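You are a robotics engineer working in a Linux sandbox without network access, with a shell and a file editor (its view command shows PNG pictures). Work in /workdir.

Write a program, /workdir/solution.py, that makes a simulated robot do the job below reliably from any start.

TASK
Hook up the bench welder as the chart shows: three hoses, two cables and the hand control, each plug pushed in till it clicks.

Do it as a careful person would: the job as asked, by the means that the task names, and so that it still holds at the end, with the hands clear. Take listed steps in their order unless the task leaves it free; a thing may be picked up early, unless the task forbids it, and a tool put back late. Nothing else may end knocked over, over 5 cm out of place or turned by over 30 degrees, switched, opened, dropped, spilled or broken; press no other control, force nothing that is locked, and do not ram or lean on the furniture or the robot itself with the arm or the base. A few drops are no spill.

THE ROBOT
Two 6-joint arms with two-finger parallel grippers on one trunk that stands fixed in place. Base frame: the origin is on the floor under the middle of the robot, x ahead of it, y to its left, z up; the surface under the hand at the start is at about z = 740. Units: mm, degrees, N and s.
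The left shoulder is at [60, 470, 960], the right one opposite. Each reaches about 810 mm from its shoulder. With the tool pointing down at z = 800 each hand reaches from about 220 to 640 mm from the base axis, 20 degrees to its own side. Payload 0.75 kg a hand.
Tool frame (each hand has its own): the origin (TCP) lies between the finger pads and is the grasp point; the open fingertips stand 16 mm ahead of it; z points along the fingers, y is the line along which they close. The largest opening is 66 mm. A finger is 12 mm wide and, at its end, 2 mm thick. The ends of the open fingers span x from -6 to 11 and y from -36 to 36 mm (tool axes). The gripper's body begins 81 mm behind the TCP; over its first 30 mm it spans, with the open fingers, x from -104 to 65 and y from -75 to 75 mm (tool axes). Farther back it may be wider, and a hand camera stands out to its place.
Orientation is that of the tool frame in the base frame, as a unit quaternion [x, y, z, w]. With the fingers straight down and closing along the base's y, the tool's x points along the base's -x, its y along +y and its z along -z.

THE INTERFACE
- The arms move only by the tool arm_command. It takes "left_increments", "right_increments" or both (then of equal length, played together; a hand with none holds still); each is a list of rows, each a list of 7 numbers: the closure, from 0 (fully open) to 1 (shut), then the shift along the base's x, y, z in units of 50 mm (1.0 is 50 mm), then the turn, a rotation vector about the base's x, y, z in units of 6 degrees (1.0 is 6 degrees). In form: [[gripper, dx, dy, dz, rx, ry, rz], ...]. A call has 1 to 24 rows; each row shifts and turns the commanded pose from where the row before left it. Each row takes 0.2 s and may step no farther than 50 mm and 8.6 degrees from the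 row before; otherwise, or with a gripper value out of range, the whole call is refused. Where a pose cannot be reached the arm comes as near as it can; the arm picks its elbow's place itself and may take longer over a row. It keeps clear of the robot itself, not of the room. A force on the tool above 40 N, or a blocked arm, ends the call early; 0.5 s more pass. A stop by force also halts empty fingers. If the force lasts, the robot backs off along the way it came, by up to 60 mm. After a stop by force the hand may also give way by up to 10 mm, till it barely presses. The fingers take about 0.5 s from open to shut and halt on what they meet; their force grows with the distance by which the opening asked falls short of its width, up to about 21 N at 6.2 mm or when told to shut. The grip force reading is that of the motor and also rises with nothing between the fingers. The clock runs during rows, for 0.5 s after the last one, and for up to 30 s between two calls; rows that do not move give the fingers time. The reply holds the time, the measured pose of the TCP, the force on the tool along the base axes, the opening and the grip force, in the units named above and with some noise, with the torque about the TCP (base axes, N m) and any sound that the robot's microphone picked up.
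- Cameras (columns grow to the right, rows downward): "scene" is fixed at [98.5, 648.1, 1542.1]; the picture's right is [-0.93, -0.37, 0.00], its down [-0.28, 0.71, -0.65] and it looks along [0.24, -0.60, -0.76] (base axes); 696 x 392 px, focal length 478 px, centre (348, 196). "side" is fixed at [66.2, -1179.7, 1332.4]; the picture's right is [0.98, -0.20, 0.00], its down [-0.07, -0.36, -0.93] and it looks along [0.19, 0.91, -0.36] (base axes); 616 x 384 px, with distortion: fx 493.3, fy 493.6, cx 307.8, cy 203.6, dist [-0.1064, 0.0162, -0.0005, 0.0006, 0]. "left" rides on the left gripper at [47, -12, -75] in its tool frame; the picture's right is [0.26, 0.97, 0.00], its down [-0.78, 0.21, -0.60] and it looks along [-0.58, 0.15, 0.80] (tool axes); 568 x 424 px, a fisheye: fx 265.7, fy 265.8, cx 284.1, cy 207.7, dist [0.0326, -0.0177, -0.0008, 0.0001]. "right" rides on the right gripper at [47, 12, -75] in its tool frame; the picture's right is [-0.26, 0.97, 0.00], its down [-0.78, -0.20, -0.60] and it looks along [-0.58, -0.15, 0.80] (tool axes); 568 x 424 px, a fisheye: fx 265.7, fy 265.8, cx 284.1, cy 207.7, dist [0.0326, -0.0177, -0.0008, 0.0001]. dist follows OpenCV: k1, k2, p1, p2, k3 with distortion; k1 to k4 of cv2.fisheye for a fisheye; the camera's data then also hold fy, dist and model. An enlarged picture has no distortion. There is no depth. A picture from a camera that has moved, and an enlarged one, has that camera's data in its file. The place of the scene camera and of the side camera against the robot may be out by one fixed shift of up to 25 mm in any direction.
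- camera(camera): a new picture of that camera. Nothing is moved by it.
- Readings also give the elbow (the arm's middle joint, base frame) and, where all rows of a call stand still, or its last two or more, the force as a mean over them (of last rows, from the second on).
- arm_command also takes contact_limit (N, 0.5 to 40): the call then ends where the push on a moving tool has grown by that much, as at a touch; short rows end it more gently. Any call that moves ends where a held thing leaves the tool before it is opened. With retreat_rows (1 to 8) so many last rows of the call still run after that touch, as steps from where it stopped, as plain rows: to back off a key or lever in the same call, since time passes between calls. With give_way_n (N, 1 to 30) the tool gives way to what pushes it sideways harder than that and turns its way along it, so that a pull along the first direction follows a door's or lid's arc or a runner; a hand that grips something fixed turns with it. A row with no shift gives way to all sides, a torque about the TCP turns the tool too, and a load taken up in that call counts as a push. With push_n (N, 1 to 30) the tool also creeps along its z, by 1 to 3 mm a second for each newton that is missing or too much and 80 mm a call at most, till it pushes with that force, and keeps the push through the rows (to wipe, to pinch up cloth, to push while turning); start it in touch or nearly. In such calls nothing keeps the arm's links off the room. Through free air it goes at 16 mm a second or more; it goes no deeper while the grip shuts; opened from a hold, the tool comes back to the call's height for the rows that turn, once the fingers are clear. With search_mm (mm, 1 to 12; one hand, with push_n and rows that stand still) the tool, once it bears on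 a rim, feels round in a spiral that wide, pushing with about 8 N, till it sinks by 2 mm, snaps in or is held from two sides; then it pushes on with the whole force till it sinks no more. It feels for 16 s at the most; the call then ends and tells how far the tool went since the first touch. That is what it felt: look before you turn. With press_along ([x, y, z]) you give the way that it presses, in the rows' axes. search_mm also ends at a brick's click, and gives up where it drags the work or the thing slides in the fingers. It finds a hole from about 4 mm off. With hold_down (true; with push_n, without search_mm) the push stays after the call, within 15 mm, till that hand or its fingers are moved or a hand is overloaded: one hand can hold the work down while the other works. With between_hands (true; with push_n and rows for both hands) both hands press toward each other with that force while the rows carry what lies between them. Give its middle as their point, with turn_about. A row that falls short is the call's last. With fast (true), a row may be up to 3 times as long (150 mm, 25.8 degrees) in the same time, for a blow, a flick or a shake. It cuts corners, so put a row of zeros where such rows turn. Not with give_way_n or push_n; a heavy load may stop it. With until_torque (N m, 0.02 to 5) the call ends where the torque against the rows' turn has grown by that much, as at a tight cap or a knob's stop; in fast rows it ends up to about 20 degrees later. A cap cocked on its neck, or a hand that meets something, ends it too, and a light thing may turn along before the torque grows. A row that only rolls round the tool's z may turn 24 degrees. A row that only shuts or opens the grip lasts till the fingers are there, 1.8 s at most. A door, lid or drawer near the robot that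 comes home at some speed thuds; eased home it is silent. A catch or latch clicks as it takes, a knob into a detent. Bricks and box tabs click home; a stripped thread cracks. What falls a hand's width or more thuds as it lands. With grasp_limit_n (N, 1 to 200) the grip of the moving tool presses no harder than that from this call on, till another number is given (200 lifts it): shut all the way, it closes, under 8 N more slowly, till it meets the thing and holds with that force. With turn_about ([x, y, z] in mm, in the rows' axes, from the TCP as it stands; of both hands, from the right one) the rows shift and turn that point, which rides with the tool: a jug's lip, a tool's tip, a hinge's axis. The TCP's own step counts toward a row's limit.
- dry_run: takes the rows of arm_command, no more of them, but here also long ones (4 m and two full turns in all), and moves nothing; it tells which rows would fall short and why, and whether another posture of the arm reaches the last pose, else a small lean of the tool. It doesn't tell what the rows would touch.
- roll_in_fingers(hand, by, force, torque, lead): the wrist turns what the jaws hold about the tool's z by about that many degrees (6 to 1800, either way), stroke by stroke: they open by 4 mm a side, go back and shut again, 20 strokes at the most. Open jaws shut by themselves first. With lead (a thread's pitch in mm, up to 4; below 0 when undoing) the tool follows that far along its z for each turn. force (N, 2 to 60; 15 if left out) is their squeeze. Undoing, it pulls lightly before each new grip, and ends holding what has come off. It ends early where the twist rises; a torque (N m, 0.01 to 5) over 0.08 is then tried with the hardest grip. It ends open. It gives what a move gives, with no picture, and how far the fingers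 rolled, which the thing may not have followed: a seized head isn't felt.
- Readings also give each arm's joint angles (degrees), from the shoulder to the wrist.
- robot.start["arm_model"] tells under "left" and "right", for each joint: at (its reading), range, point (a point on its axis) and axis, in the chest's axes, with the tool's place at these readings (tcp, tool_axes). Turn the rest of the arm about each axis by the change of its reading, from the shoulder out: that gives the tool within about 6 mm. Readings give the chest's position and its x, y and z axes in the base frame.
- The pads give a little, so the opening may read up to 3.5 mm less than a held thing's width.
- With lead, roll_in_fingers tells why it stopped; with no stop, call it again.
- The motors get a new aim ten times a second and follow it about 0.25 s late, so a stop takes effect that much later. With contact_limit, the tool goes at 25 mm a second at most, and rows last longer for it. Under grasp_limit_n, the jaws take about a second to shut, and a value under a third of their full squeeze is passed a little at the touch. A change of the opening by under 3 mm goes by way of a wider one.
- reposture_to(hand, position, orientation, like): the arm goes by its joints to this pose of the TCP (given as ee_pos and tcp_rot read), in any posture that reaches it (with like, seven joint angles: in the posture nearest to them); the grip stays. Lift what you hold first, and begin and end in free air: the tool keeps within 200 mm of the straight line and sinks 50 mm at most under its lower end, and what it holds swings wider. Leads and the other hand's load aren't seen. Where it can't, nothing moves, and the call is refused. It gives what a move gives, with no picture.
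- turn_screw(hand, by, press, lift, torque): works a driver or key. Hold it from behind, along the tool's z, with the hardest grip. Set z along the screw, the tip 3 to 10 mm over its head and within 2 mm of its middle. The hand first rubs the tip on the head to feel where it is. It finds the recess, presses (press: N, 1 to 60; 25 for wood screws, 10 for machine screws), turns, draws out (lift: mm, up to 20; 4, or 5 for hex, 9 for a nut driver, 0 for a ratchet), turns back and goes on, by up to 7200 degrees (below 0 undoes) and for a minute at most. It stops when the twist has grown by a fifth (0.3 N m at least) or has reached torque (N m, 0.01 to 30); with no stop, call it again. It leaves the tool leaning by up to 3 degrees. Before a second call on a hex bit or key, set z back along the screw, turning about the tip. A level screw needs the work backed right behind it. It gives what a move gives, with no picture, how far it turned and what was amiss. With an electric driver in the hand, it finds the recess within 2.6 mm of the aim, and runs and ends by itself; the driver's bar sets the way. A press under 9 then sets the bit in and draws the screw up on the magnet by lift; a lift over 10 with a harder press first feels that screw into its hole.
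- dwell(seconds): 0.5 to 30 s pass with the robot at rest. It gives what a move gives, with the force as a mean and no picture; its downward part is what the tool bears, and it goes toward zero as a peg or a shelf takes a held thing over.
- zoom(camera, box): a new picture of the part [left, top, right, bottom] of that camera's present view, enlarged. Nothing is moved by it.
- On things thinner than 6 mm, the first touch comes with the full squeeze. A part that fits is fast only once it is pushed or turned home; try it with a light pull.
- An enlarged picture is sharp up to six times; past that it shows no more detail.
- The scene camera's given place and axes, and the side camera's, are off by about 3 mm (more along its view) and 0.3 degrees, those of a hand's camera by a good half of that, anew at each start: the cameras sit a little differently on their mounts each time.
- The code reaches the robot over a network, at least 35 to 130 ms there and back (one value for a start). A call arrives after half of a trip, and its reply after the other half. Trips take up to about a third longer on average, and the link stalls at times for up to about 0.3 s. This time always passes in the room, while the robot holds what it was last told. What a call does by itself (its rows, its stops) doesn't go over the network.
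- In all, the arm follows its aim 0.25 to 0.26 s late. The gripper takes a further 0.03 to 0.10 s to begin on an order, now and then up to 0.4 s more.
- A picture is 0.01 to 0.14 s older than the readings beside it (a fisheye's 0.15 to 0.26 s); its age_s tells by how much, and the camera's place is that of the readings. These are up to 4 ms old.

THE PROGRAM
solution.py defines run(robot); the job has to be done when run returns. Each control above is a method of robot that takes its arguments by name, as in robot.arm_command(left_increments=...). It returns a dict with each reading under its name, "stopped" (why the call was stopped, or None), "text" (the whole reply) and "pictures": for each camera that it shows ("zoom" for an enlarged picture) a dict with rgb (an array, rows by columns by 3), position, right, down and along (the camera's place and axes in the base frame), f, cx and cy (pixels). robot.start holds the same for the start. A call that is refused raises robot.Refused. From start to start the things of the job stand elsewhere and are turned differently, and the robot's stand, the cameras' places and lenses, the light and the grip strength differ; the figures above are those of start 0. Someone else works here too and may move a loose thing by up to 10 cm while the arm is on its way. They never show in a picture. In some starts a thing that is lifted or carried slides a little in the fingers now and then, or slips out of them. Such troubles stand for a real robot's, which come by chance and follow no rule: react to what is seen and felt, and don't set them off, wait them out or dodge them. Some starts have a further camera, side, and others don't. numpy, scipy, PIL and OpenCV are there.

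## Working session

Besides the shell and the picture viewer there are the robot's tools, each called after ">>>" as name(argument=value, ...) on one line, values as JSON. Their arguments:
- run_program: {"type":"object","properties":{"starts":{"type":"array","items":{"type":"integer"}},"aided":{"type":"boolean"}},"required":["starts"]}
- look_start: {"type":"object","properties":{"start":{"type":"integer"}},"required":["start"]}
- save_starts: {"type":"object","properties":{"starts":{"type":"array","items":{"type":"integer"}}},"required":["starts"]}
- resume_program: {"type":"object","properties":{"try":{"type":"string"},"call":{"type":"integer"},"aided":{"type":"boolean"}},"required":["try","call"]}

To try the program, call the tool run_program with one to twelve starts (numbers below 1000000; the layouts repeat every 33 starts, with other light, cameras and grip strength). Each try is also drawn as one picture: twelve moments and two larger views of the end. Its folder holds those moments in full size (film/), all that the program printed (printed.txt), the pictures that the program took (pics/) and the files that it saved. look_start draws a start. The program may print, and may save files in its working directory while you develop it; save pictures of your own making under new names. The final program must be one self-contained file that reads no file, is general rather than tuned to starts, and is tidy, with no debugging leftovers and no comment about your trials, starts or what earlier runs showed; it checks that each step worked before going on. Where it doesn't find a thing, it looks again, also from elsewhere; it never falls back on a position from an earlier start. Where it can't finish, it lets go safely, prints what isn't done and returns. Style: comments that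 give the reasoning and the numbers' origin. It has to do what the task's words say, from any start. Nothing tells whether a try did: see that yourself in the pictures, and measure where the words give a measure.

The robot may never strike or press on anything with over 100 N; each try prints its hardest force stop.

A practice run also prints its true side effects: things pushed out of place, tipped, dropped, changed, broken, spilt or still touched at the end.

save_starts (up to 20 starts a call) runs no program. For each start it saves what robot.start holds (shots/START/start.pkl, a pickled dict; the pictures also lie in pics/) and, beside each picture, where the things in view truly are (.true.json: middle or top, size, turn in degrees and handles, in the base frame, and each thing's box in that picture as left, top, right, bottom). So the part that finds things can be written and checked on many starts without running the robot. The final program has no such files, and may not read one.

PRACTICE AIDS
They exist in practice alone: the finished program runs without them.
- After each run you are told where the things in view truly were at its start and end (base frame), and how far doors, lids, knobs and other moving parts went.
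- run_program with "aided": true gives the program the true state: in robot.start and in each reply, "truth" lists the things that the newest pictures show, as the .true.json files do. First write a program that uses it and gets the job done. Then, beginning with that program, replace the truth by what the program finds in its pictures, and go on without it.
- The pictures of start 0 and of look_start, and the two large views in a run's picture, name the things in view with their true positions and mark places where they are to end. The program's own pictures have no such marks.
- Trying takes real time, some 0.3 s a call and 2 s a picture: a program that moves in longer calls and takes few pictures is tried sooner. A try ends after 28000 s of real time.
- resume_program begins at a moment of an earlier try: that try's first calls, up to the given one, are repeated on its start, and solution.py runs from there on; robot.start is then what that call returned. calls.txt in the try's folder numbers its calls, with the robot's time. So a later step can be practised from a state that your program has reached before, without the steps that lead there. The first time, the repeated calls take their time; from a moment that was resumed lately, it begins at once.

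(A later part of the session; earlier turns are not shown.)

View /workdir/v/a.png

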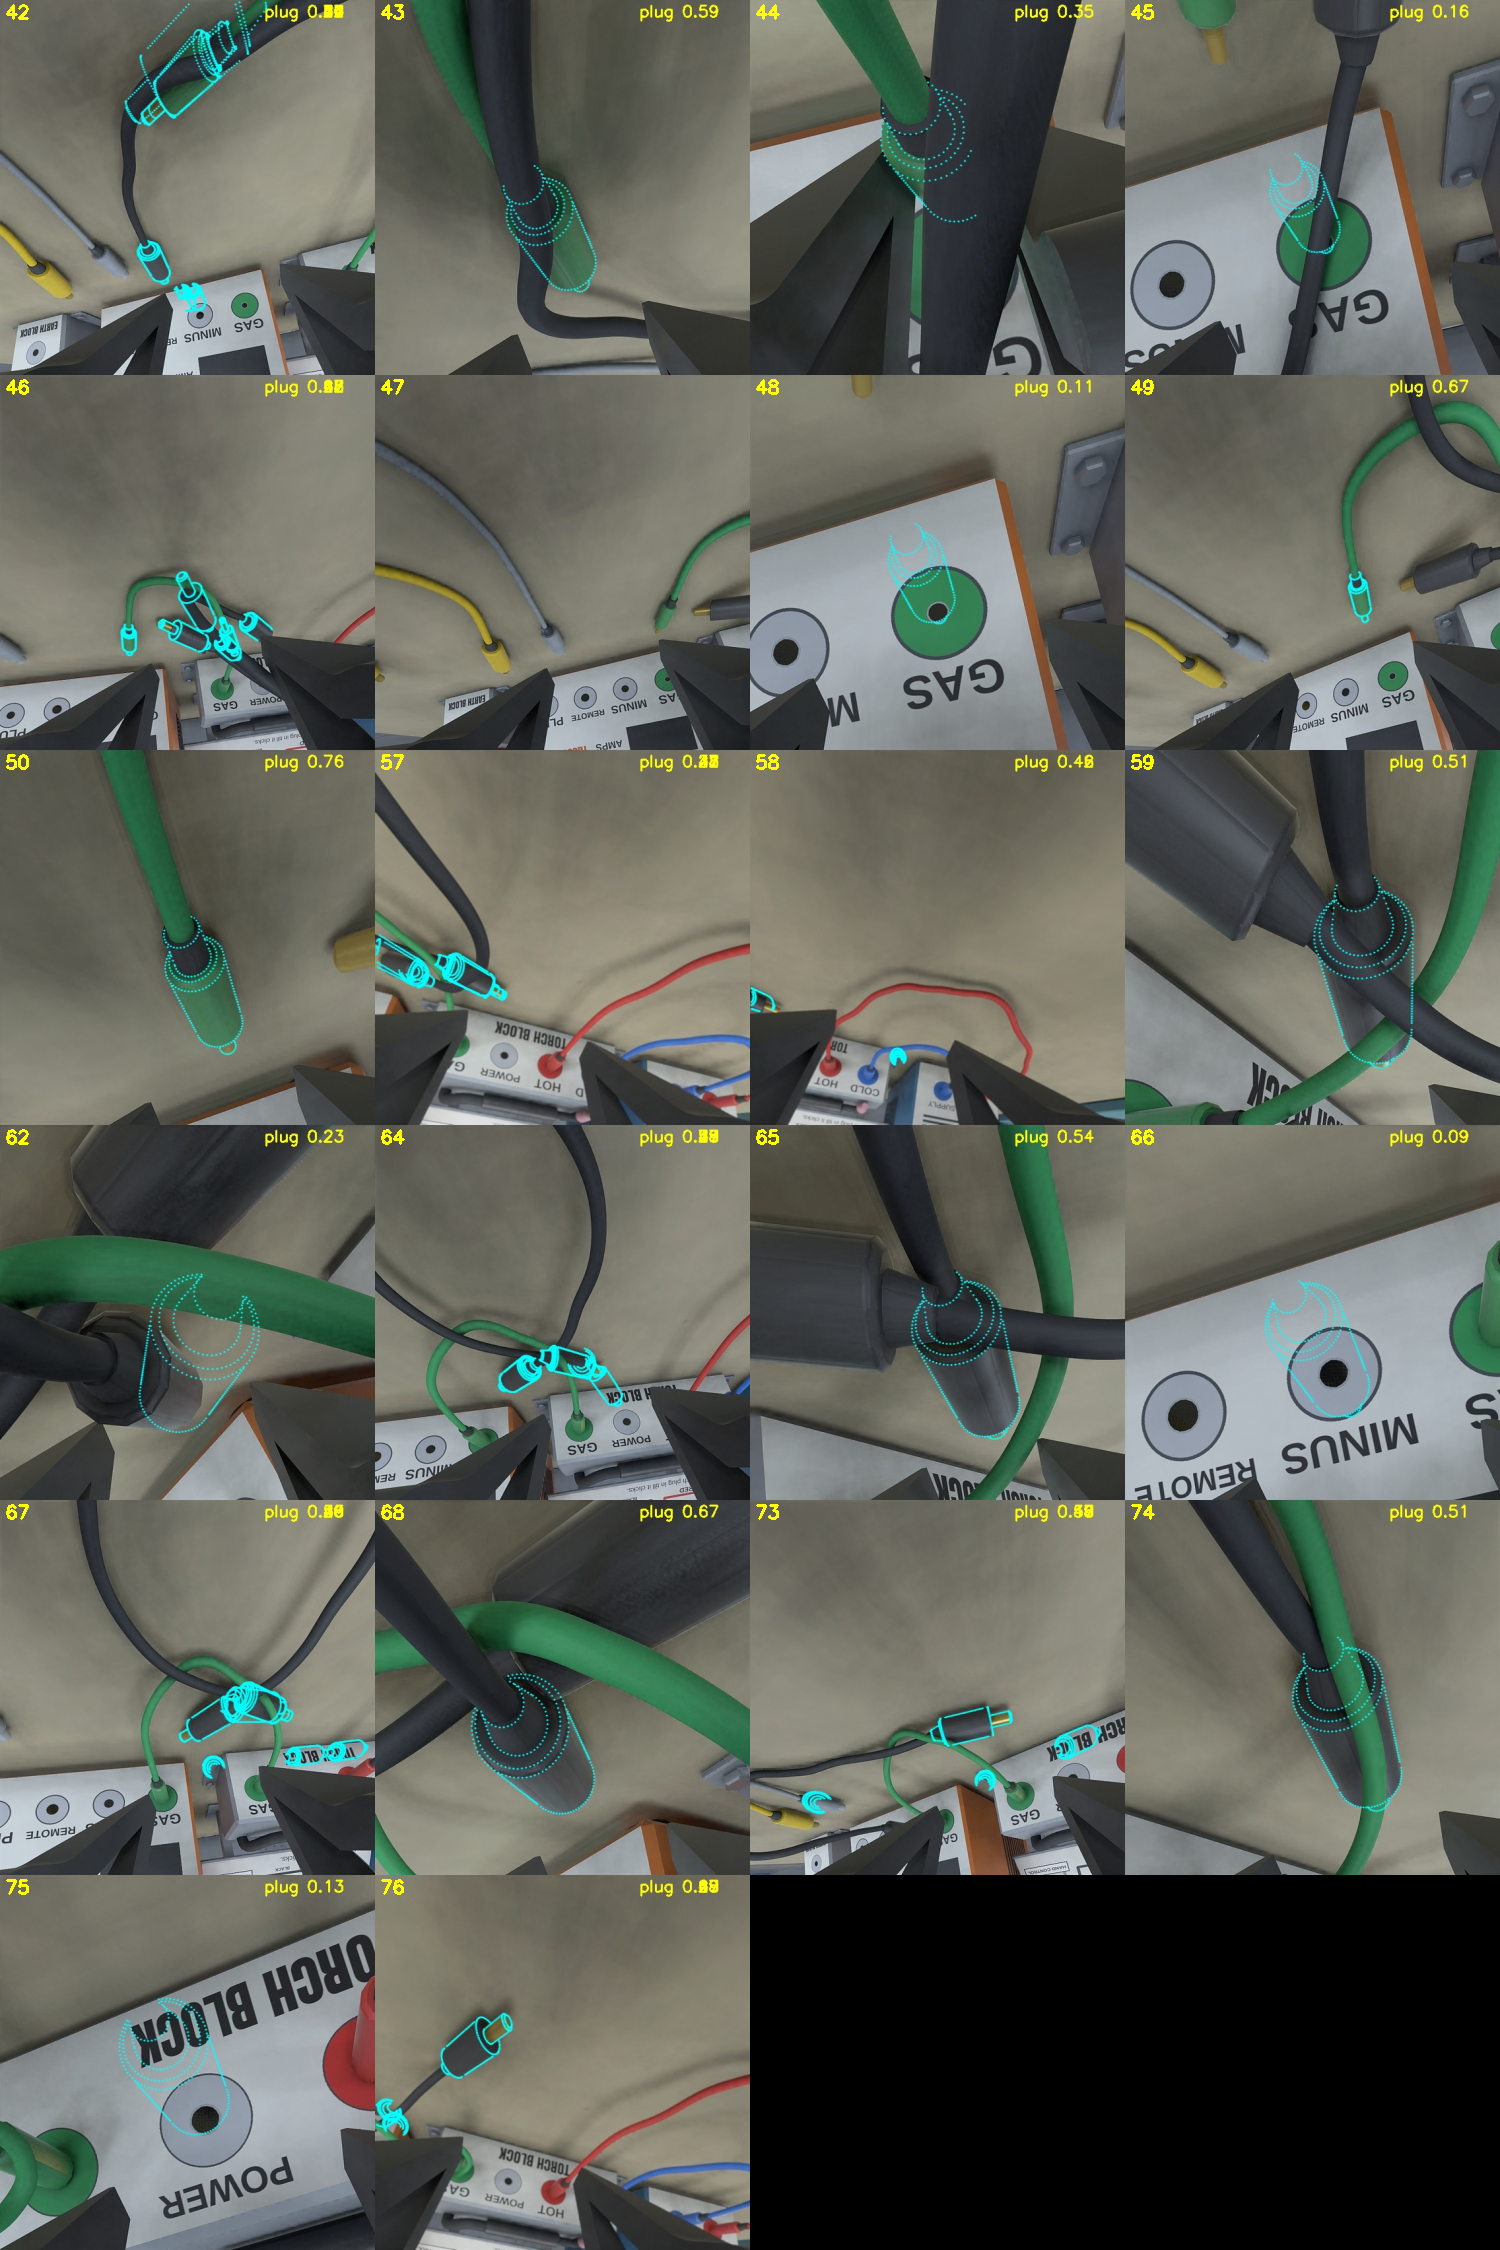

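View /workdir/runs/049_start476/film.png

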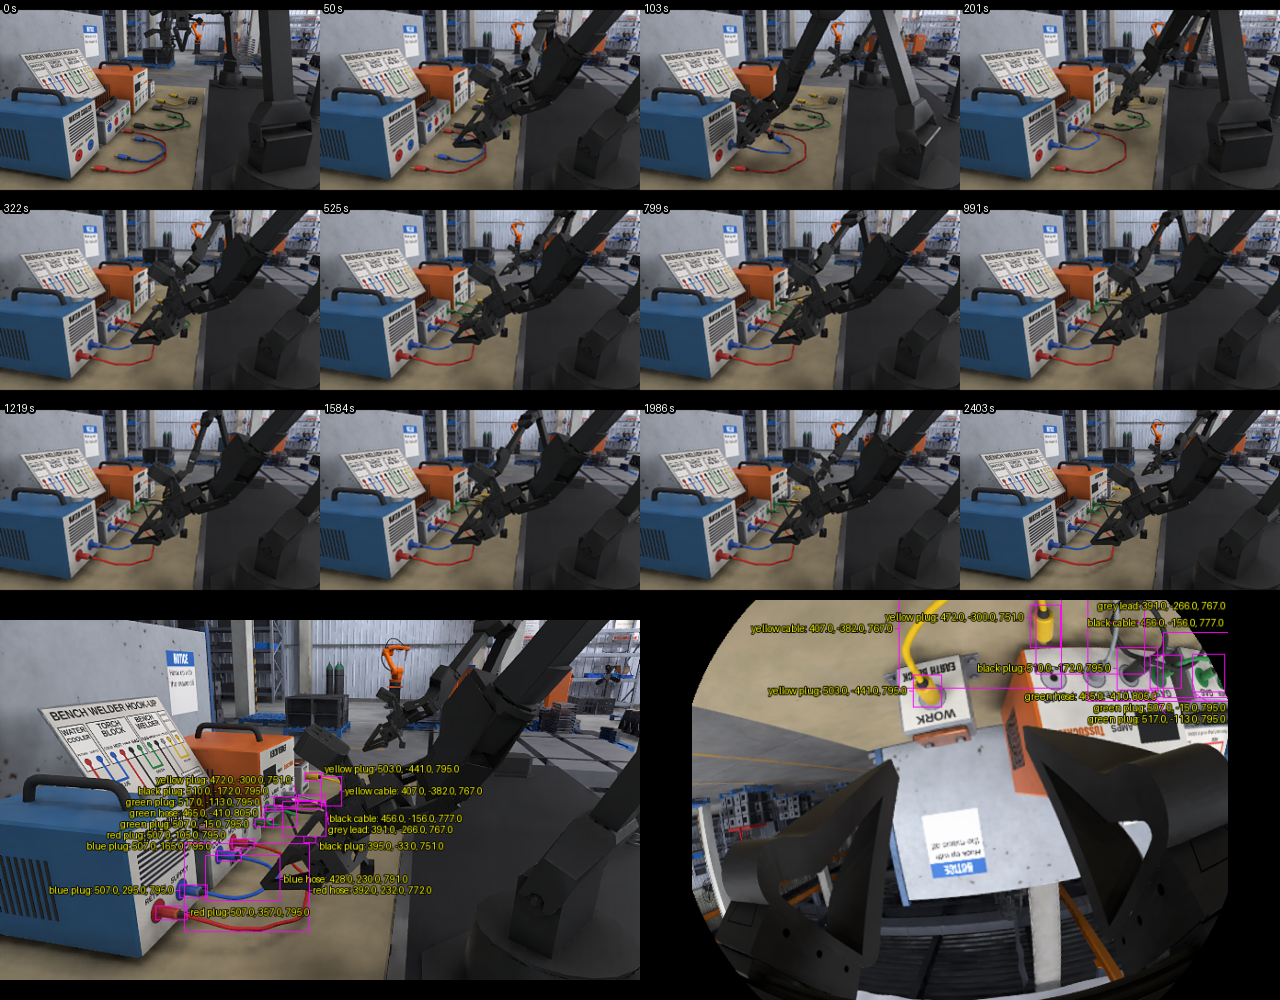

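```bash
cd /workdir; ls src tools; wc -l src/*; cat build.sh; cat src/a_kin.py src/b_arm.py
```

```text
src:
a_kin.py
b_arm.py
c_view.py
d_ring.py
e_bench.py
f_plug.py
g_find.py
h_hold.py
i_job.py
x_dev.py

tools:
ba0.py
ba1.py
calls.py
chart.py
closeups.py
crop.py
data.py
kin.py
kin2.py
lib.py
logv.py
mkexp.py
mkresume.py
mont.py
pics.py
prof.py
rings0.py
showlog.py
stiff.py
stiff2.py
t1.py
t10.py
t11.py
t12.py
t13.py
t14.py
t15.py
t16.py
t17.py
t18.py
t19.py
t2.py
t3.py
t4.py
t5.py
t6.py
t7.py
t8.py
t9.py
t_ring.py
tau.py
tau2.py
tile.py
tr.sh
x_exp.py
  134 src/a_kin.py
  188 src/b_arm.py
   79 src/c_view.py
  139 src/d_ring.py
  152 src/e_bench.py
  129 src/f_plug.py
  149 src/g_find.py
  140 src/h_hold.py
  518 src/i_job.py
   69 src/x_dev.py
 1697 total
#!/bin/bash
cd /workdir
if [ "$1" = final ]; then cat src/[a-w]_*.py | grep -v '#DEV' > solution.py; else cat src/[a-x]_*.py > solution.py; fi
python3 -m py_compile solution.py && wc -l solution.py
"""Hooks up the bench welder as its chart shows: three hoses, two cables and the hand control.

1. Both hand cameras look along the four units.  The sockets' rings tell where these stand, and also by how much
   the arms' readings are out.
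2. Each plug is found on the table by its colour and outline, and gripped from above and behind.
3. In front of its socket, plug and ring are measured in one picture.  The pin is set into the hole and pushed
   till the microphone hears the latch click.
4. Each socket is looked at after that, and all again at the end.  A plug that is not in is tried anew.

Lengths are in mm, angles in degrees and forces in N; places are in the base frame unless it says otherwise.
"""
import copy
import itertools

import cv2
import numpy as np
from scipy.spatial.transform import Rotation

# ---------------------------------------------------------------------------
# Kinematics.  The lengths and ranges are those of the robot's arm_model.
# ---------------------------------------------------------------------------
HANDS = ('left', 'right')
SENSE = {'left': -1.0, 'right': 1.0}      # the arms' roll joints turn in mirrored senses
SHOULDER = {'left': np.array([60.0, 470.0, 960.0]), 'right': np.array([60.0, -470.0, 960.0])}
UPPER_ARM = np.array([59.5, 0.0, 300.0])
FOREARM = 300.0
WRIST_TO_TCP = 199.7
JOINT_LOW = np.array([-175.0, -104.0, 2.0, -175.0, -105.0, -175.0])
JOINT_HIGH = np.array([175.0, 70.0, 178.0, 175.0, 126.0, 175.0])
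FOLDED = 170.0            # with the elbow bent some 3 degrees more, the hand meets its own shoulder
STAND = 282.0, 815.0      # with the TCP nearer and lower than this, the hand's camera meets the robot's stand
UP = np.array([0.0, 0.0, 1.0])
TCP = np.zeros(3)         # as a point of the tool


def rot_x(deg):
    c, s = np.cos(np.radians(deg)), np.sin(np.radians(deg))
    return np.array([[1, 0, 0], [0, c, -s], [0, s, c]])


def rot_y(deg):
    c, s = np.cos(np.radians(deg)), np.sin(np.radians(deg))
    return np.array([[c, 0, s], [0, 1, 0], [-s, 0, c]])


def rot_z(deg):
    c, s = np.cos(np.radians(deg)), np.sin(np.radians(deg))
    return np.array([[c, -s, 0], [s, c, 0], [0, 0, 1]])


def turn(rotvec_deg):
    return cv2.Rodrigues(np.radians(np.asarray(rotvec_deg, float)))[0]


def turn_between(r_from, r_to):
    return Rotation.from_matrix(r_to @ r_from.T).as_rotvec(degrees=True)


def unit(v):
    return v / np.linalg.norm(v, axis=-1, keepdims=True)


def heading(yaw):
    return rot_z(yaw)[:, 0]


def yaw_of(v):
    return np.degrees(np.arctan2(v[1], v[0]))


def tool_axes(yaw, pitch, roll=0.0):
    """Fingers down, then leaned forward by pitch, rolled about the heading, turned by yaw.

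    The hand camera then rides on the near side and looks ahead past the fingers."""
    return rot_z(yaw) @ rot_x(roll) @ rot_y(-pitch) @ np.diag([-1.0, 1.0, -1.0])


def forward(hand, q):
    """The TCP's place and axes for six joint angles."""
    s = SENSE[hand]
    r = rot_z(s * q[0]) @ rot_y(q[1])
    p = SHOULDER[hand] + r @ UPPER_ARM
    r = r @ rot_y(q[2])
    p = p + FOREARM * r[:, 2]
    r = r @ rot_z(s * q[3]) @ rot_y(q[4]) @ rot_z(s * q[5])
    return p + WRIST_TO_TCP * r[:, 2], r


def place_wrist(hand, wrist):
    """The three big joints that bring the wrist's centre to a point (nan out of reach)."""
    w = wrist - SHOULDER[hand]
    out, span = np.hypot(w[0], w[1]), np.linalg.norm(w)
    upper = np.linalg.norm(UPPER_ARM)
    crank = np.degrees(np.arctan2(UPPER_ARM[0], UPPER_ARM[2]))
    if not abs(upper - FOREARM) < span < upper + FOREARM:
        return np.full(3, np.nan)
    elbow = np.degrees(np.arccos((span ** 2 - upper ** 2 - FOREARM ** 2) / (2 * upper * FOREARM)))
    lift = np.degrees(np.arccos((span ** 2 + upper ** 2 - FOREARM ** 2) / (2 * upper * span)))
    return np.array([SENSE[hand] * yaw_of(w), np.degrees(np.arctan2(out, w[2])) - lift - crank, elbow + crank])


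def inverse(hand, p, r, bend=-1.0):
    """Joint angles for a pose.  bend is the sign of the wrist's pitch joint: -1 (hand bent up
    from the forearm) covers all the work at the bench within the joints' ranges."""
    s = SENSE[hand]
    big = place_wrist(hand, p - WRIST_TO_TCP * r[:, 2])
    m = (rot_z(s * big[0]) @ rot_y(big[1] + big[2])).T @ r
    wrist = np.degrees([s * np.arctan2(bend * m[1, 2], bend * m[0, 2]), bend * np.arccos(np.clip(m[2, 2], -1, 1)),
                        s * np.arctan2(bend * m[2, 1], -bend * m[2, 0])])
    return np.r_[big, wrist]


def point_slopes(hand, q, point, joints=6):
    """How a point of the tool moves for each degree of each of the first so many joints."""
    p, r = forward(hand, q)
    poses = [forward(hand, q + step) for step in 0.01 * np.eye(6)[:joints]]
    return np.array([(p2 - p + (r2 - r) @ point) / 0.01 for p2, r2 in poses])


def bring_tcp(hand, q, goal):
    """q with its three big joints changed so that the TCP lies at goal."""
    q = np.array(q, float)
    for _ in range(8):
        miss = goal - forward(hand, q)[0]
        if np.linalg.norm(miss) < 0.01:
            break
        q[:3] += np.clip(np.linalg.lstsq(point_slopes(hand, q, TCP, 3).T, miss, rcond=None)[0], -15, 15)
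    return q


def joint_margin(q):
    """Degrees to the nearest end of a joint's range (-inf out of reach)."""
    return np.min(np.minimum(q - JOINT_LOW, JOINT_HIGH - q)) if np.isfinite(q).all() else -np.inf


# ---------------------------------------------------------------------------
# One arm.  Its joints are soft and stick, so each trails its command by
#     lag = sag + (way it last turned) * play.
# Both terms are learnt from every move (a Kalman filter for each joint) and are
# added to the next command.  The readings are the motors': the true angles are
# the readings plus an offset that the cameras find (see Bench).
# ---------------------------------------------------------------------------
FULL_OPENING = 66.0
AIM_SCATTER = np.array([0.14, 0.13, 0.12, 0.5, 0.2, 0.5])      # how unevenly each joint comes to rest
GIVE = np.array([0.8, 0.21, 0.2, 0.9, 0.4, 1.0])               # degrees that each joint yields per N m


class Setback(Exception):
    """A step didn't work out; the plug in hand is tried anew."""


class Arm:
    def __init__(self, robot, hand):
        self.robot, self.hand = robot, hand
        self.offset = np.zeros(6)
        self.closure = 0.0
        self.sounds = []
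        self.way = np.zeros(6)
        # Sag and play to begin with: gravity loads the shoulder and the elbow, which also stick the most.
        self.lag = np.array([[0.0, 0.17], [-0.7, 0.5], [-0.3, 0.4], [0.0, 0.35], [0.0, 0.25], [0.0, 0.25]])
        self.lag_cov = np.tile(np.diag([0.4 ** 2, 0.08 ** 2]), (6, 1, 1))
        self.read(robot.start)
        self.aim = self.q.copy()
        first = robot.start['pictures'][hand]
        p, r = forward(hand, self.q)
        axes = Rotation.from_matrix(np.c_[first['right'], first['down'], first['along']]).as_matrix()
        self.mount = r.T @ (first['position'] - p), r.T @ axes
        self.mount_error = np.zeros(6)
        self.lens = first['f'], np.array([first['cx'], first['cy']]), np.array(first['rgb'].shape[1::-1])

    def read(self, reply):
        """Takes the readings; the TCP's place is finer than the rounded angles, so it refines them."""
        hand = self.hand
        angles = np.delete(np.array(reply[hand + '_joint angles'], float), 2)
        self.q = bring_tcp(hand, angles, np.array(reply[hand + '_ee_pos'], float))
        self.opening = reply[hand + '_opening']
        self.force = np.array(reply.get(hand + '_mean force', reply[hand + '_contact_force']))  #DEV
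        self.stopped = bool(reply['stopped']) or any('out of reach' in key for key in reply)      # either ends a call
        if reply.get('heard'):
            self.sounds.append(str(reply['heard']))

    def heard(self, sound):
        """How often a sound came while this arm was at work: a latch snaps as it takes and pops as it lets go."""
        return sum(sound in heard for heard in self.sounds)

    def pose(self):
        """The TCP's true place and axes, as well as they are known."""
        return forward(self.hand, self.q + self.offset)

    def where(self, point=TCP):
        p, r = self.pose()
        return p + r @ point

    def camera(self, q):
        """The true place and axes of the hand's camera at the readings q."""
        p, r = forward(self.hand, q + self.offset)
        return p + r @ (self.mount[0] + self.mount_error[:3]), r @ turn(self.mount_error[3:]) @ self.mount[1]

    def fingers(self):
        """The corners of the two wedge-shaped fingers, first the one on the camera's side."""
        p, r = self.pose()
        wedge = np.array([(x, y + self.opening / 2 + 0.5, z) for xs, ys, z in
                          (((-6, 10.5), (0, 3), 16), ((-12, 18), (2, 28), -45)) for x in xs for y in ys])
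        return [p + wedge * [1, side * SENSE[self.hand], 1] @ r.T for side in (1, -1)]

    def picture(self, points, masked=2):
        """An enlarged picture that takes in the given points, as far as they lie within 42 degrees of its axis."""
        place, axes = self.camera(self.q)
        f, centre, size = self.lens
        c = (points - place) @ axes
        pixels = f * np.arctan2(np.hypot(c[:, 0], c[:, 1]), c[:, 2])[:, None] * unit(c[:, :2])
        pixels = np.clip(centre + np.clip(pixels, -195, 195), 0, size)
        low = np.minimum(pixels.min(0), size - 100)
        box = [int(v) for v in (*low, *np.maximum(pixels.max(0), low + 100))]
        view = View(self.robot.zoom(camera=self.hand, box=box)['pictures']['zoom'], place, axes)
        for finger in self.fingers()[:masked]:
            view.cover(finger)
        dev_picture(self, view)  #DEV
        return view

    def play_rows(self, aims, still):
        """Commands a series of joint angles, one row each, and then holds the last for so many rows."""
        aims = list(aims) + [aims[-1]] * still
        while aims:
            rows, (p0, r0) = [], forward(self.hand, self.aim)
            for p, r in (forward(self.hand, aim) for aim in aims[:24]):
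                rows.append([self.closure, *map(float, (p - p0) / 50), *map(float, turn_between(r0, r) / 6)])
                p0, r0 = p, r
            self.read(self.robot.arm_command(**{self.hand + '_increments': rows}))
            if self.stopped:
                # The command is now about the measured pose; what it is off by is learnt as part of the sag.
                self.aim = self.q.copy()
                self.lag_cov[:, 0, 0] += 0.4 ** 2
                raise Setback('the arm was stopped')
            self.aim, aims = aims[:24][-1], aims[24:]

    def aim_for(self, goal, start):
        """The command that brings the joints from start to goal."""
        change = goal - start
        # A joint with next to nothing to do is parked inside its play, where it sticks.
        self.way = np.where(np.abs(change) > 0.4 * AIM_SCATTER, np.sign(change), 0.0)
        return goal + self.lag[:, 0] + self.way * self.lag[:, 1]

    def follow(self, path, speed=10.0, still=1, free=True):
        """Goes through a list of joint readings at speed mm a row; free says that nothing will be touched."""
        if not np.isfinite(path).all():
            raise Setback('the place is out of reach')
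        start, aims = self.q.copy(), [self.aim]
        for last, goal in zip([start] + path, path):
            aims += self.line(aims[-1], self.aim_for(goal, last), speed)
        self.play_rows(aims[1:], still)
        if free:
            self.learn(np.abs(self.q - start).max())

    def relax(self):
        """Stays where it is, but stops pressing."""
        self.follow([self.q], 25.0, free=False)

    def press(self, goal, point, forces):
        """Goes for the readings goal and, at a point of the tool, pushes with each of the forces in turn.

        The waist is four times as soft as the elbow, so merely aiming too deep would push askew
        and jam a pin.  Instead each joint's aim leads by what it yields under its share of the force."""
        levers = point_slopes(self.hand, goal + self.offset, point) / 1000 / np.radians(1)       # in m
        unloaded, aims = self.aim_for(goal, self.q), [self.aim]
        for force in forces:
            aims += self.line(aims[-1], unloaded + GIVE * (levers @ force), 12.0)
        self.play_rows(aims[1:], 2)

    def line(self, q0, q1, speed):
        """Rows from q0 to q1: the wrist's joints turn evenly, which is safe near its singularity."""
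        (p0, r0), (p1, r1) = forward(self.hand, q0), forward(self.hand, q1)
        count = int(max(np.linalg.norm(p1 - p0) / speed, np.linalg.norm(turn_between(r0, r1)) / 6,
                        np.abs(q1 - q0).max() / 10)) + 1
        while True:
            aims = [bring_tcp(self.hand, q0 + t * (q1 - q0), p0 + t * (p1 - p0)) for t in np.arange(1, count) / count]
            aims = [self.clear_of_body(aim) for aim in aims + [q1]]
            # A row may turn by 8.6 degrees at most.
            axes = [r0] + [forward(self.hand, q)[1] for q in aims]
            if max(np.linalg.norm(turn_between(a, b)) for a, b in zip(axes, axes[1:])) < 8 or count > 99:
                return aims
            count += 1 + count // 4

    def clear_of_body(self, q):
        """The nearest aim that the robot will follow: it cuts a call short where the arm would meet its own body."""
        x, y, z = forward(self.hand, q)[0]
        nearest = STAND[0] - max(0, z - STAND[1])
        q = bring_tcp(self.hand, q, np.array([max(x, nearest), y, z]))
        q[2] = min(q[2], FOLDED)
        return q

    def learn(self, travel):
        """Updates sag and play from where the joints came to rest, leaving out any that was held back."""
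        self.lag_cov[:, 0, 0] += (0.01 * travel) ** 2 + 0.01 ** 2      # the sag changes with the posture
        self.lag_cov[:, 1, 1] += (0.002 * travel) ** 2
        for i in np.flatnonzero(self.way * (np.abs(self.aim - self.q) < 3)):
            h = np.array([1.0, self.way[i]])
            gain = self.lag_cov[i] @ h / (h @ self.lag_cov[i] @ h + AIM_SCATTER[i] ** 2)
            self.lag[i] += gain * (self.aim[i] - self.q[i] - h @ self.lag[i])
            self.lag_cov[i] -= np.outer(gain, h @ self.lag_cov[i])
        self.lag[:, 1] = np.clip(self.lag[:, 1], 0.1, 1.2)

    def joints_for(self, goal, axes, point=TCP):
        """The readings at which a point of the tool truly lies at goal."""
        return inverse(self.hand, goal - axes @ point, axes) - self.offset

    def nudge(self, goal, axes, speed=10.0, free=True):
        """Straight to a true pose of the TCP."""
        self.follow([self.joints_for(goal, axes)], speed, free=free)

    def grip(self, opening):
        """Opens or shuts the fingers; three rows and the call's pause give them the time."""
        self.closure = float(np.clip(1 - opening / FULL_OPENING, 0, 1))
        self.play_rows([self.aim], 3)

    def reposture(self, q):
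        """To the readings q by the robot's own joint move, which also makes the commanded pose known."""
        p, r = forward(self.hand, q)
        like = [float(a) for a in np.insert(q, 2, 0.0)]
        self.read(self.robot.reposture_to(hand=self.hand, position=p.tolist(), like=like,
                                          orientation=Rotation.from_matrix(r).as_quat().tolist()))
        self.aim = self.q.copy() if self.stopped else q.copy()
```

```bash
cd /workdir; sed -n 1,330p src/i_job.py
```

```text
# ---------------------------------------------------------------------------
# The job.
# ---------------------------------------------------------------------------
# The chart, in the task's order: hoses, cables, hand control.  Each lead's left socket comes first.
# Blue goes before red, whose loop passes round it.
CHART = [
    ('blue', [('water cooler', 'SUPPLY'), ('torch block', 'COLD')]),
    ('red', [('water cooler', 'RETURN'), ('torch block', 'HOT')]),
    ('green', [('torch block', 'GAS'), ('welder', 'GAS')]),
    ('black', [('torch block', 'POWER'), ('welder', 'MINUS')]),
    ('yellow', [('welder', 'PLUS'), ('earth block', 'WORK')]),
    ('grey', [('welder', 'REMOTE')]),
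]
# The short leads, whose loops stand out stiffly once both plugs are in, and the long lead beside each.
NEIGHBOUR = {'blue': 'red', 'green': 'black', 'yellow': 'grey'}
CRUISE = 850.0            # at this height of the TCP the fingers pass over plugs that are in
WIDE_OPEN = 56.0
MIRROR = {hand: np.array([1.0, -SENSE[hand], 1.0]) for hand in HANDS}
# Views of the panels: the TCP's place and the tool's yaw and roll for the left hand, mirrored for the right.
# They lean and turn by turns, which tells the joints' offsets apart.
SURVEY = [(340, 470, 875, 0, 0), (340, 400, 885, -18, 8), (340, 270, 880, 12, -8),
          (340, 170, 890, -15, 8), (340, 70, 870, 8, 0), (340, 30, 885, -22, -8)]


def strain(q):
    """0 for an easy posture, growing towards a joint's end, a straight wrist or a straight elbow."""
    if joint_margin(q) < 4 or not 27 < q[2] < FOLDED:
        return np.inf
    return (max(0, 15 - joint_margin(q)) + 3 * max(0, 16 + q[4]) + max(0, abs(q[3]) - 135)
            + 2 * max(0, 50 - q[2]))


def hand_outline(opening):
    """The outermost points of a hand in the tool's axes: the fingers' flanks, which move with the opening,
    and then the body's rail, bracket and camera, which do not."""
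    y = opening / 2
    half = np.vstack([np.linspace((-6, y + 3, 16), (-12, y + 26, -45), 9), (-18, y + 34, -63),
                      np.linspace((10.5, y + 3, 16), (18, y + 26, -45), 9),
                      np.linspace((-25, 45, -81), (-25, 75, -81), 4), (-104, 22, -95), (-104, 7, -95), (65, 30, -81)])
    return np.vstack([half, half * [1, -1, 1]])


def upward(axes):
    """The steepest way up that runs along the pads."""
    return unit(UP - axes[2, 1] * axes[:, 1])


def grip_depth(shape, axes):
    """How far past a lying plug's middle the fingertips reach before they meet the table: less if the hand is rolled."""
    return (shape.radius - (shape.radius + 2) * abs(axes[2, 1])) / upward(axes)[2]


def grasp_place(shape, front, axis, behind=0.0, axes=LEVEL):
    """The TCP far enough back for the hand to clear the panel when the plug is home, or yet farther behind,
    and so high that the fingertips are level with the plug's underside."""
    return front - (14 + shape.body / 4 + behind) * axis + (FINGER_DROP - grip_depth(shape, axes)) * upward(axes)


class End:
    """One plug of a lead and the socket that it belongs in."""

    def __init__(self, colour, socket):
        self.colour, self.shape, self.socket = colour, SHAPES[colour], socket
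        self.seen = None              # where it was last seen on the table
        self.clicked = self.done = False
        self.pops = 0                 # how many latches had been heard to let go when it clicked
        self.tries = 0
        self.trouble = 'a socket of this lead was not found'


class Job:
    def __init__(self, robot):
        self.robot = robot
        self.arms = {hand: Arm(robot, hand) for hand in HANDS}
        self.bench = Bench(list(self.arms.values()))
        self.busy = None              # the arm that is away from its rest
        self.carried = None           # the end that it holds, where that lay, and the pictures of the table there
        self.leads = {colour: [End(colour, self.bench.socket(*names)) for names in sockets]
                      for colour, sockets in CHART}

    def loose(self, colour):
        return [end for end in self.leads.get(colour, []) if not end.done]

    def pops(self):
        return sum(arm.heard('pop') for arm in self.arms.values())

    # -- getting about ------------------------------------------------------
    def rest_joints(self, arm):
        return arm.joints_for(MIRROR[arm.hand] * [320, 400, 905], tool_axes(0, 56))

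    def use(self, hand):
        """Sends the other arm to rest at its own side."""
        if self.busy and self.busy.hand != hand:
            self.travel(self.busy, self.rest_joints(self.busy))
        self.busy = self.arms.get(hand)
        return self.busy

    def travel(self, arm, q, speed=40.0):
        """To the readings q, over the plugs that are in and well short of the panels."""
        ends = [forward(arm.hand, joints)[0] for joints in (arm.q, q)]
        path = []
        if np.linalg.norm((ends[1] - ends[0])[:2]) > 40:          # false too where q is out of reach (nan)
            low, high = sorted(end[1] for end in ends)
            near = [s.place[0] for s in self.bench.sockets() if low - 90 < s.place[1] < high + 90]
            limit = min(near, default=np.inf) - 80
            path = [bring_tcp(arm.hand, joints, np.array([min(x, limit), y, max(z, CRUISE)]))
                    for joints, (x, y, z) in zip((arm.q, q), ends)]
        arm.follow(path + [q], speed, still=2)

    def hover(self, arm, q, opening=WIDE_OPEN):
        """Travels to q for a picture.  Open fingers hide little; on the way they are no wider than there."""
        if arm.opening > opening + 1.5:
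            arm.grip(opening)
        self.travel(arm, q)
        if arm.opening < opening - 1.5:
            arm.grip(opening)

    def gap_to_plugs(self, points):
        """How near any of the points is to a plug that is in, or to the space under it."""
        gap = np.inf
        for end in (end for lead in self.leads.values() for end in lead if end.clicked):
            inward, aside, up = ((points - end.socket.place) @ rot_z(end.socket.unit.pose[2])).T
            gap = min(gap, np.maximum(-inward - end.shape.tail, np.maximum(np.abs(aside), up) - end.shape.radius).min())
        return gap

    def gap(self, place, axes, opening):
        """How near a hand in this pose comes to a unit or, on its way down, to a plug that is in."""
        points = place + hand_outline(opening) @ axes.T
        return min(self.bench.clearance(points).min(), self.gap_to_plugs(points))

    def cost(self, arm, place, axes, opening):
        """How awkward a pose is: for the joints, and for coming within 5 mm of a unit or a plug."""
        gap = self.gap(place, axes, opening)
        return strain(arm.joints_for(place, axes)) + (6 * max(0, 5 - gap) if gap > -1 else np.inf)

    # -- looking ------------------------------------------------------------
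    def unfold(self, arm):
        """From the start, high over the table, to rest with the fingers leaning forward."""
        arm.follow([inverse(arm.hand, MIRROR[arm.hand] * [300, 400, 1050], tool_axes(0, 0), 1)], 40.0)
        arm.reposture(self.rest_joints(arm))

    def sight_panels(self, hand, place, yaw, roll):
        """One view of the survey."""
        arm, side = self.use(hand), -SENSE[hand]
        self.travel(arm, arm.joints_for(MIRROR[hand] * place, tool_axes(side * yaw, 54, side * roll)))
        ahead = (arm.where() + 170 * heading(side * yaw)) * [1, 1, 0] + SOCKET_HEIGHT * UP
        self.bench.note(arm, arm.picture(box_round(ahead, [65, 105, 35])))

    def survey(self):
        """Each hand looks along the panels from its own side to the middle.
        While a unit is missing it looks again, shifted so that the fingers hide other sockets."""
        for arm in reversed(self.arms.values()):
            self.attempt(self.unfold, arm)
        for shift in ([0, 0, 0], [-15, 75, 0], [20, -45, -10], [20, 35, -10]):
            for hand in HANDS:
                for *place, yaw, roll in SURVEY:
                    self.attempt(self.sight_panels, hand, np.add(place, shift), yaw, roll)
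            trace('bench', [(u.pose) for u in self.bench.units.values()], [(a.offset, a.mount_error) for a in self.arms.values()])  #DEV
            if all(u.pose is not None for u in self.bench.units.values()):
                break

    def on_table(self, points):
        """Which points lie on the open table: past the robot's stand and short of the units."""
        last = max(socket.place[0] for socket in self.bench.sockets())
        return (points[:, 0] > 205) & (points[:, 0] < last + 20) & (self.bench.clearance(points) > 6)

    def under_loop(self, colour, points):
        """Which points lie under a short lead's loop, or within a finger's reach of it, once the lead is hooked up."""
        left, right = ((points - end.socket.place) @ plug_axes(end.socket.inward) for end in self.leads[colour])
        return (left[..., 1] < 28) & (right[..., 1] > -28) & (np.maximum(left[..., 0], right[..., 0]) > -125)

    def look(self, spot, yaw):
        """A picture of the table round a spot, from about 200 mm; None if no arm can take it."""
        spot = np.array([max(spot[0], 335), spot[1], TABLE])       # from farther back the robot's stand is in the way
        options = []
        for arm in self.arms.values():
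            for swing in (0, -15, 15, -30, 30):
                place = (spot - 60 * heading(yaw + swing)) * [1, 1, 0] + (CRUISE + 8) * UP
                for pitch in (36, 44, 52):
                    axes = tool_axes(yaw + swing, pitch)
                    # Best from straight behind and steeply, by the hand on that side or the one already at work.
                    cost = abs(swing) + pitch + 0.2 * SENSE[arm.hand] * spot[1] - 15 * (arm is self.busy)
                    cost += self.cost(arm, place, axes, WIDE_OPEN + 10)
                    options.append((cost, arm.hand, arm.joints_for(place, axes)))
        cost, hand, q = min(options, key=lambda option: option[0])
        if np.isinf(cost):
            return None
        arm = self.use(hand)
        self.hover(arm, q)
        return arm.picture(box_round(spot, [80, 100, 10]))

    def seek(self, end):
        """Looks for the loose plugs of the end's lead.  Returns their poses, the end's own first, and the pictures."""
        socket = end.socket
        loose = [end] + [other for other in self.loose(end.colour) if other is not end]
        yaw = yaw_of(socket.inward)
        # First where each was last seen, or before its socket; then ever farther to the sides.
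        spots = [e.socket.place - 100 * e.socket.inward if e.seen is None else e.seen - 30 * socket.inward
                 for e in loose]
        spots += [socket.place + rot_z(yaw) @ [-back, aside, 0]
                  for aside in (0, 120, -120, 240, -240) for back in (200, 100)]
        finds, views = [], []
        for spot in spots:
            view = self.look(spot, yaw + (0, 15, -15)[end.tries % 3])
            if view:
                views.append(view)
                finds = distinct(finds + plugs_in(view, end.colour, self.on_table), end.shape)
            plugs = [(front, axis) for front, axis, merit in finds[:len(loose)] if merit > 0]
            if len(plugs) == len(loose) or (plugs and len(views) > 4):
                break
        # For want of a sure one, the likeliest gets a close look.
        plugs = plugs or [find[:2] for find in finds[:1]]
        if plugs and len(loose) == 2:
            # Each plug goes to the socket on its own side, so that the lead doesn't cross itself.
            away = loose[1].socket.place - socket.place
            plugs.sort(key=lambda plug: plug[0] @ away)
            if len(plugs) == 2 or (plugs[0][0] - socket.place) @ away > away @ away / 2:
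                loose[1].seen = plugs[-1][0]
                plugs = plugs if len(plugs) == 2 else []
        if not plugs:
            raise Setback('the plug was not found')
        end.seen = plugs[0][0]
        return plugs, views

    def in_the_way(self, end, plugs, views):
        """The pose of a long lead's plug that must be laid aside before a short lead is hooked up, or None.

        A long lead that lies over the short one would be lifted along and left dangling, and a plug under the
        short one's loop could not be gripped later.  But a lead that lies underneath can't be moved yet."""
        colour = NEIGHBOUR.get(end.colour)
        for view in views if self.loose(colour) else ():
            over, under = crossings(view, colour, end.colour), crossings(view, end.colour, colour)
            for front, axis in plugs:         # a plug's own black sleeve, or a gleam on it, looks like a crossing
                back, aside, _ = ((front - over) @ plug_axes(axis)).T
                over = over[(np.abs(aside) > end.shape.radius + 5) | (back < 0) | (back > end.shape.tail + 9)]
            for front, axis, merit in plugs_in(view, colour, self.on_table, [0]):
                on_top, covered = on_lead(over, front, axis), on_lead(under, front, axis)
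                trace('   neighbour', front, 'on top', on_top, 'covered', covered, 'shadow', self.under_loop(end.colour, front))  #DEV
                if merit > 0 and not covered and (on_top or self.under_loop(end.colour, front)):
                    return front, axis
        return None

    def inspect(self, end):
        """Looks at the end's socket and notes whether it is done.  Returns the pose of a plug that is part way in."""
        socket, shape, inward = end.socket, end.shape, end.socket.inward
        place, axes = socket.place - 56 * inward + 48 * UP, tool_axes(yaw_of(inward), PITCH + 4)
        arm = min(self.arms.values(), key=lambda a: self.cost(a, place, axes, WIDE_OPEN) + 25 * (a is not self.busy))
        self.hover(self.use(arm.hand), arm.joints_for(place, axes))
        view = arm.picture(box_round(socket.place - 15 * inward, [25, 40, 30]))
        holes = [view.place + view.axes @ ring.middle for ring in find_rings(view)]
        empty = any(np.linalg.norm(hole - socket.place) < 15 for hole in holes)
        hole = fit_ring(view, socket.place, inward, [1.5, 2, 2])[0]
        fits = [fit_plug(view, shape, hole - out * inward, inward, [3, 0.7, 1, 1.5, 1 + out / 3]) for out in (0, 7)]
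        front, axis, support = max(fits, key=lambda fit: fit[2])
        dev_plug(view, shape, front, axis, support)  #DEV
        # Short of its latch a plug stands out by 4 mm or more.  But seen only 25 degrees off its axis, an error of
        # 2 mm across the picture makes 5 mm along it: so the limit is wider unless a latch was heard to let go.
        stands_out = support > 0.4 and (hole - front) @ inward > (3.5 if self.pops() > end.pops else 7.0)
        end.done = end.clicked = end.clicked and not empty and not stands_out
        trace('inspect', end.colour, socket.label, (front - hole) @ plug_axes(socket.inward), support, 'hole', hole - socket.place, 'empty', empty, 'DONE' if end.done else 'OPEN')  #DEV
        return None if end.done or empty or support < 0.4 else (front, axis)

    # -- one plug -----------------------------------------------------------
    def grasp_opening(self, end, swing, roll):
        """Wider for a hand that comes askew, and narrow for a rolled one, whose lower finger meets the table early.
        Later tries vary it, in case a finger came down on a neighbour."""
        return 2 * end.shape.radius + (8 if roll else (14, 8, 22)[end.tries % 3]) + 0.5 * abs(swing)

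    def plan_entry(self, arm, end, tip, axes_for):
        """The cost and the roll about the plug's axis that is easiest on the arm."""
        tips = [end.socket.place + depth * end.socket.inward for depth in (-15, end.shape.pin - 3)]
        options = []
        for roll in range(-30, 31, 6):
            axes = axes_for(roll)
            cost = max(self.cost(arm, place - axes @ tip, axes, 2 * end.shape.radius) for place in tips)
            options.append((cost + 0.8 * abs(roll), roll))
        return min(options)

    def plan_grasp(self, end, front, axis):
        """The hand; its swing from the plug's heading (shutting turns the plug too); its roll about that heading,
        which leans it away from a panel or a plug that is in; and by how much it grips behind the usual place."""
        shape, level = end.shape, plug_axes(heading(yaw_of(axis)))
        tip = (front + shape.pin * axis - grasp_place(shape, front, axis)) @ level @ LEVEL
        # Every other try grips farther back, in case the fingers came too near the plug's front.
        # Only where the units leave no room for that is the lead gripped, 10 to 30 mm behind the sleeve.
        for behind in ((0, 3, 0, 6)[end.tries % 4], *(shape.tail + np.array([-12, -2, 8]))):
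            options, turns = [], [(swing, 0) for swing in range(-32, 33, 8)]
            if behind < shape.body / 2:       # rolled, it can't reach the lead, and a wide swing would tip the plug
                turns += itertools.product(range(-16, 17, 8), (-24, -16, 16, 24))
            for arm in self.arms.values():
                later = self.plan_entry(arm, end, tip, lambda roll: plug_axes(end.socket.inward) @ rot_x(roll) @ LEVEL)
                for swing, roll in turns:
                    axes, opening = tool_axes(yaw_of(axis) + swing, PITCH, roll), self.grasp_opening(end, swing, roll)
                    place = grasp_place(shape, front, axis, behind, axes)
                    cost = max(self.cost(arm, place + k * (35 * upward(axes) - 6 * axis), axes, opening) for k in (0, 1))
                    cost += later[0] + 2 * abs(swing) + 2 * abs(roll) + 5 * (arm is not self.busy)
                    options.append((cost, arm.hand, swing, roll))
            cost, hand, swing, roll = min(options)
            trace('plan', cost, hand, swing, behind, 'ROLL' * bool(roll), roll)  #DEV
            if np.isfinite(cost):
                return hand, swing, roll, behind
        raise Setback('the plug lies out of reach')

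    def pick(self, end):
        """Finds the end's plug and takes it, after laying aside a neighbour that is in the way."""
        plugs, views = self.seek(end)
        obstacle = self.in_the_way(end, plugs, views) if end.tries < 2 else None
        if obstacle:
            other = min(self.loose(NEIGHBOUR[end.colour]), key=lambda e: abs(e.socket.place[1] - obstacle[0][1]))
            # It goes to its own socket's side, beyond this lead's plugs.
            way = np.sign(other.socket.place[1] - end.socket.place[1])
            edge = way * max(way * (front - back * axis)[1] for front, axis in plugs for back in (0, 60))
            trace('OVER', other.colour, other.socket.label, obstacle[0], edge, way)  #DEV
            spot = np.array([obstacle[0][0] - 40, way * max(way * edge + 50, way * other.socket.place[1])])
            beside = self.look(spot, yaw_of(other.socket.inward))
            self.take(other, *obstacle, views + [beside] if beside else views)
            self.lay_down(other.socket.inward, lambda fronts: way * (fronts[:, 1] - edge) > 32)
        hold = self.take(end, *plugs[0], views)
        # The pads must reach down past the plug's middle, or the push would tip it.
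        depth = FINGER_DROP + (hold.front - hold.front[0] * hold.axis)[2]
        trace('   depth', depth)  #DEV
        if depth < max(1.5, grip_depth(end.shape, hold.arm.pose()[1]) - 5.5):
            raise Setback('the fingers came down on something')
        return hold

    def take(self, end, front, axis, views):
        """Takes a plug from the table, after a close look from just above it."""
        shape, inward = end.shape, end.socket.inward
```

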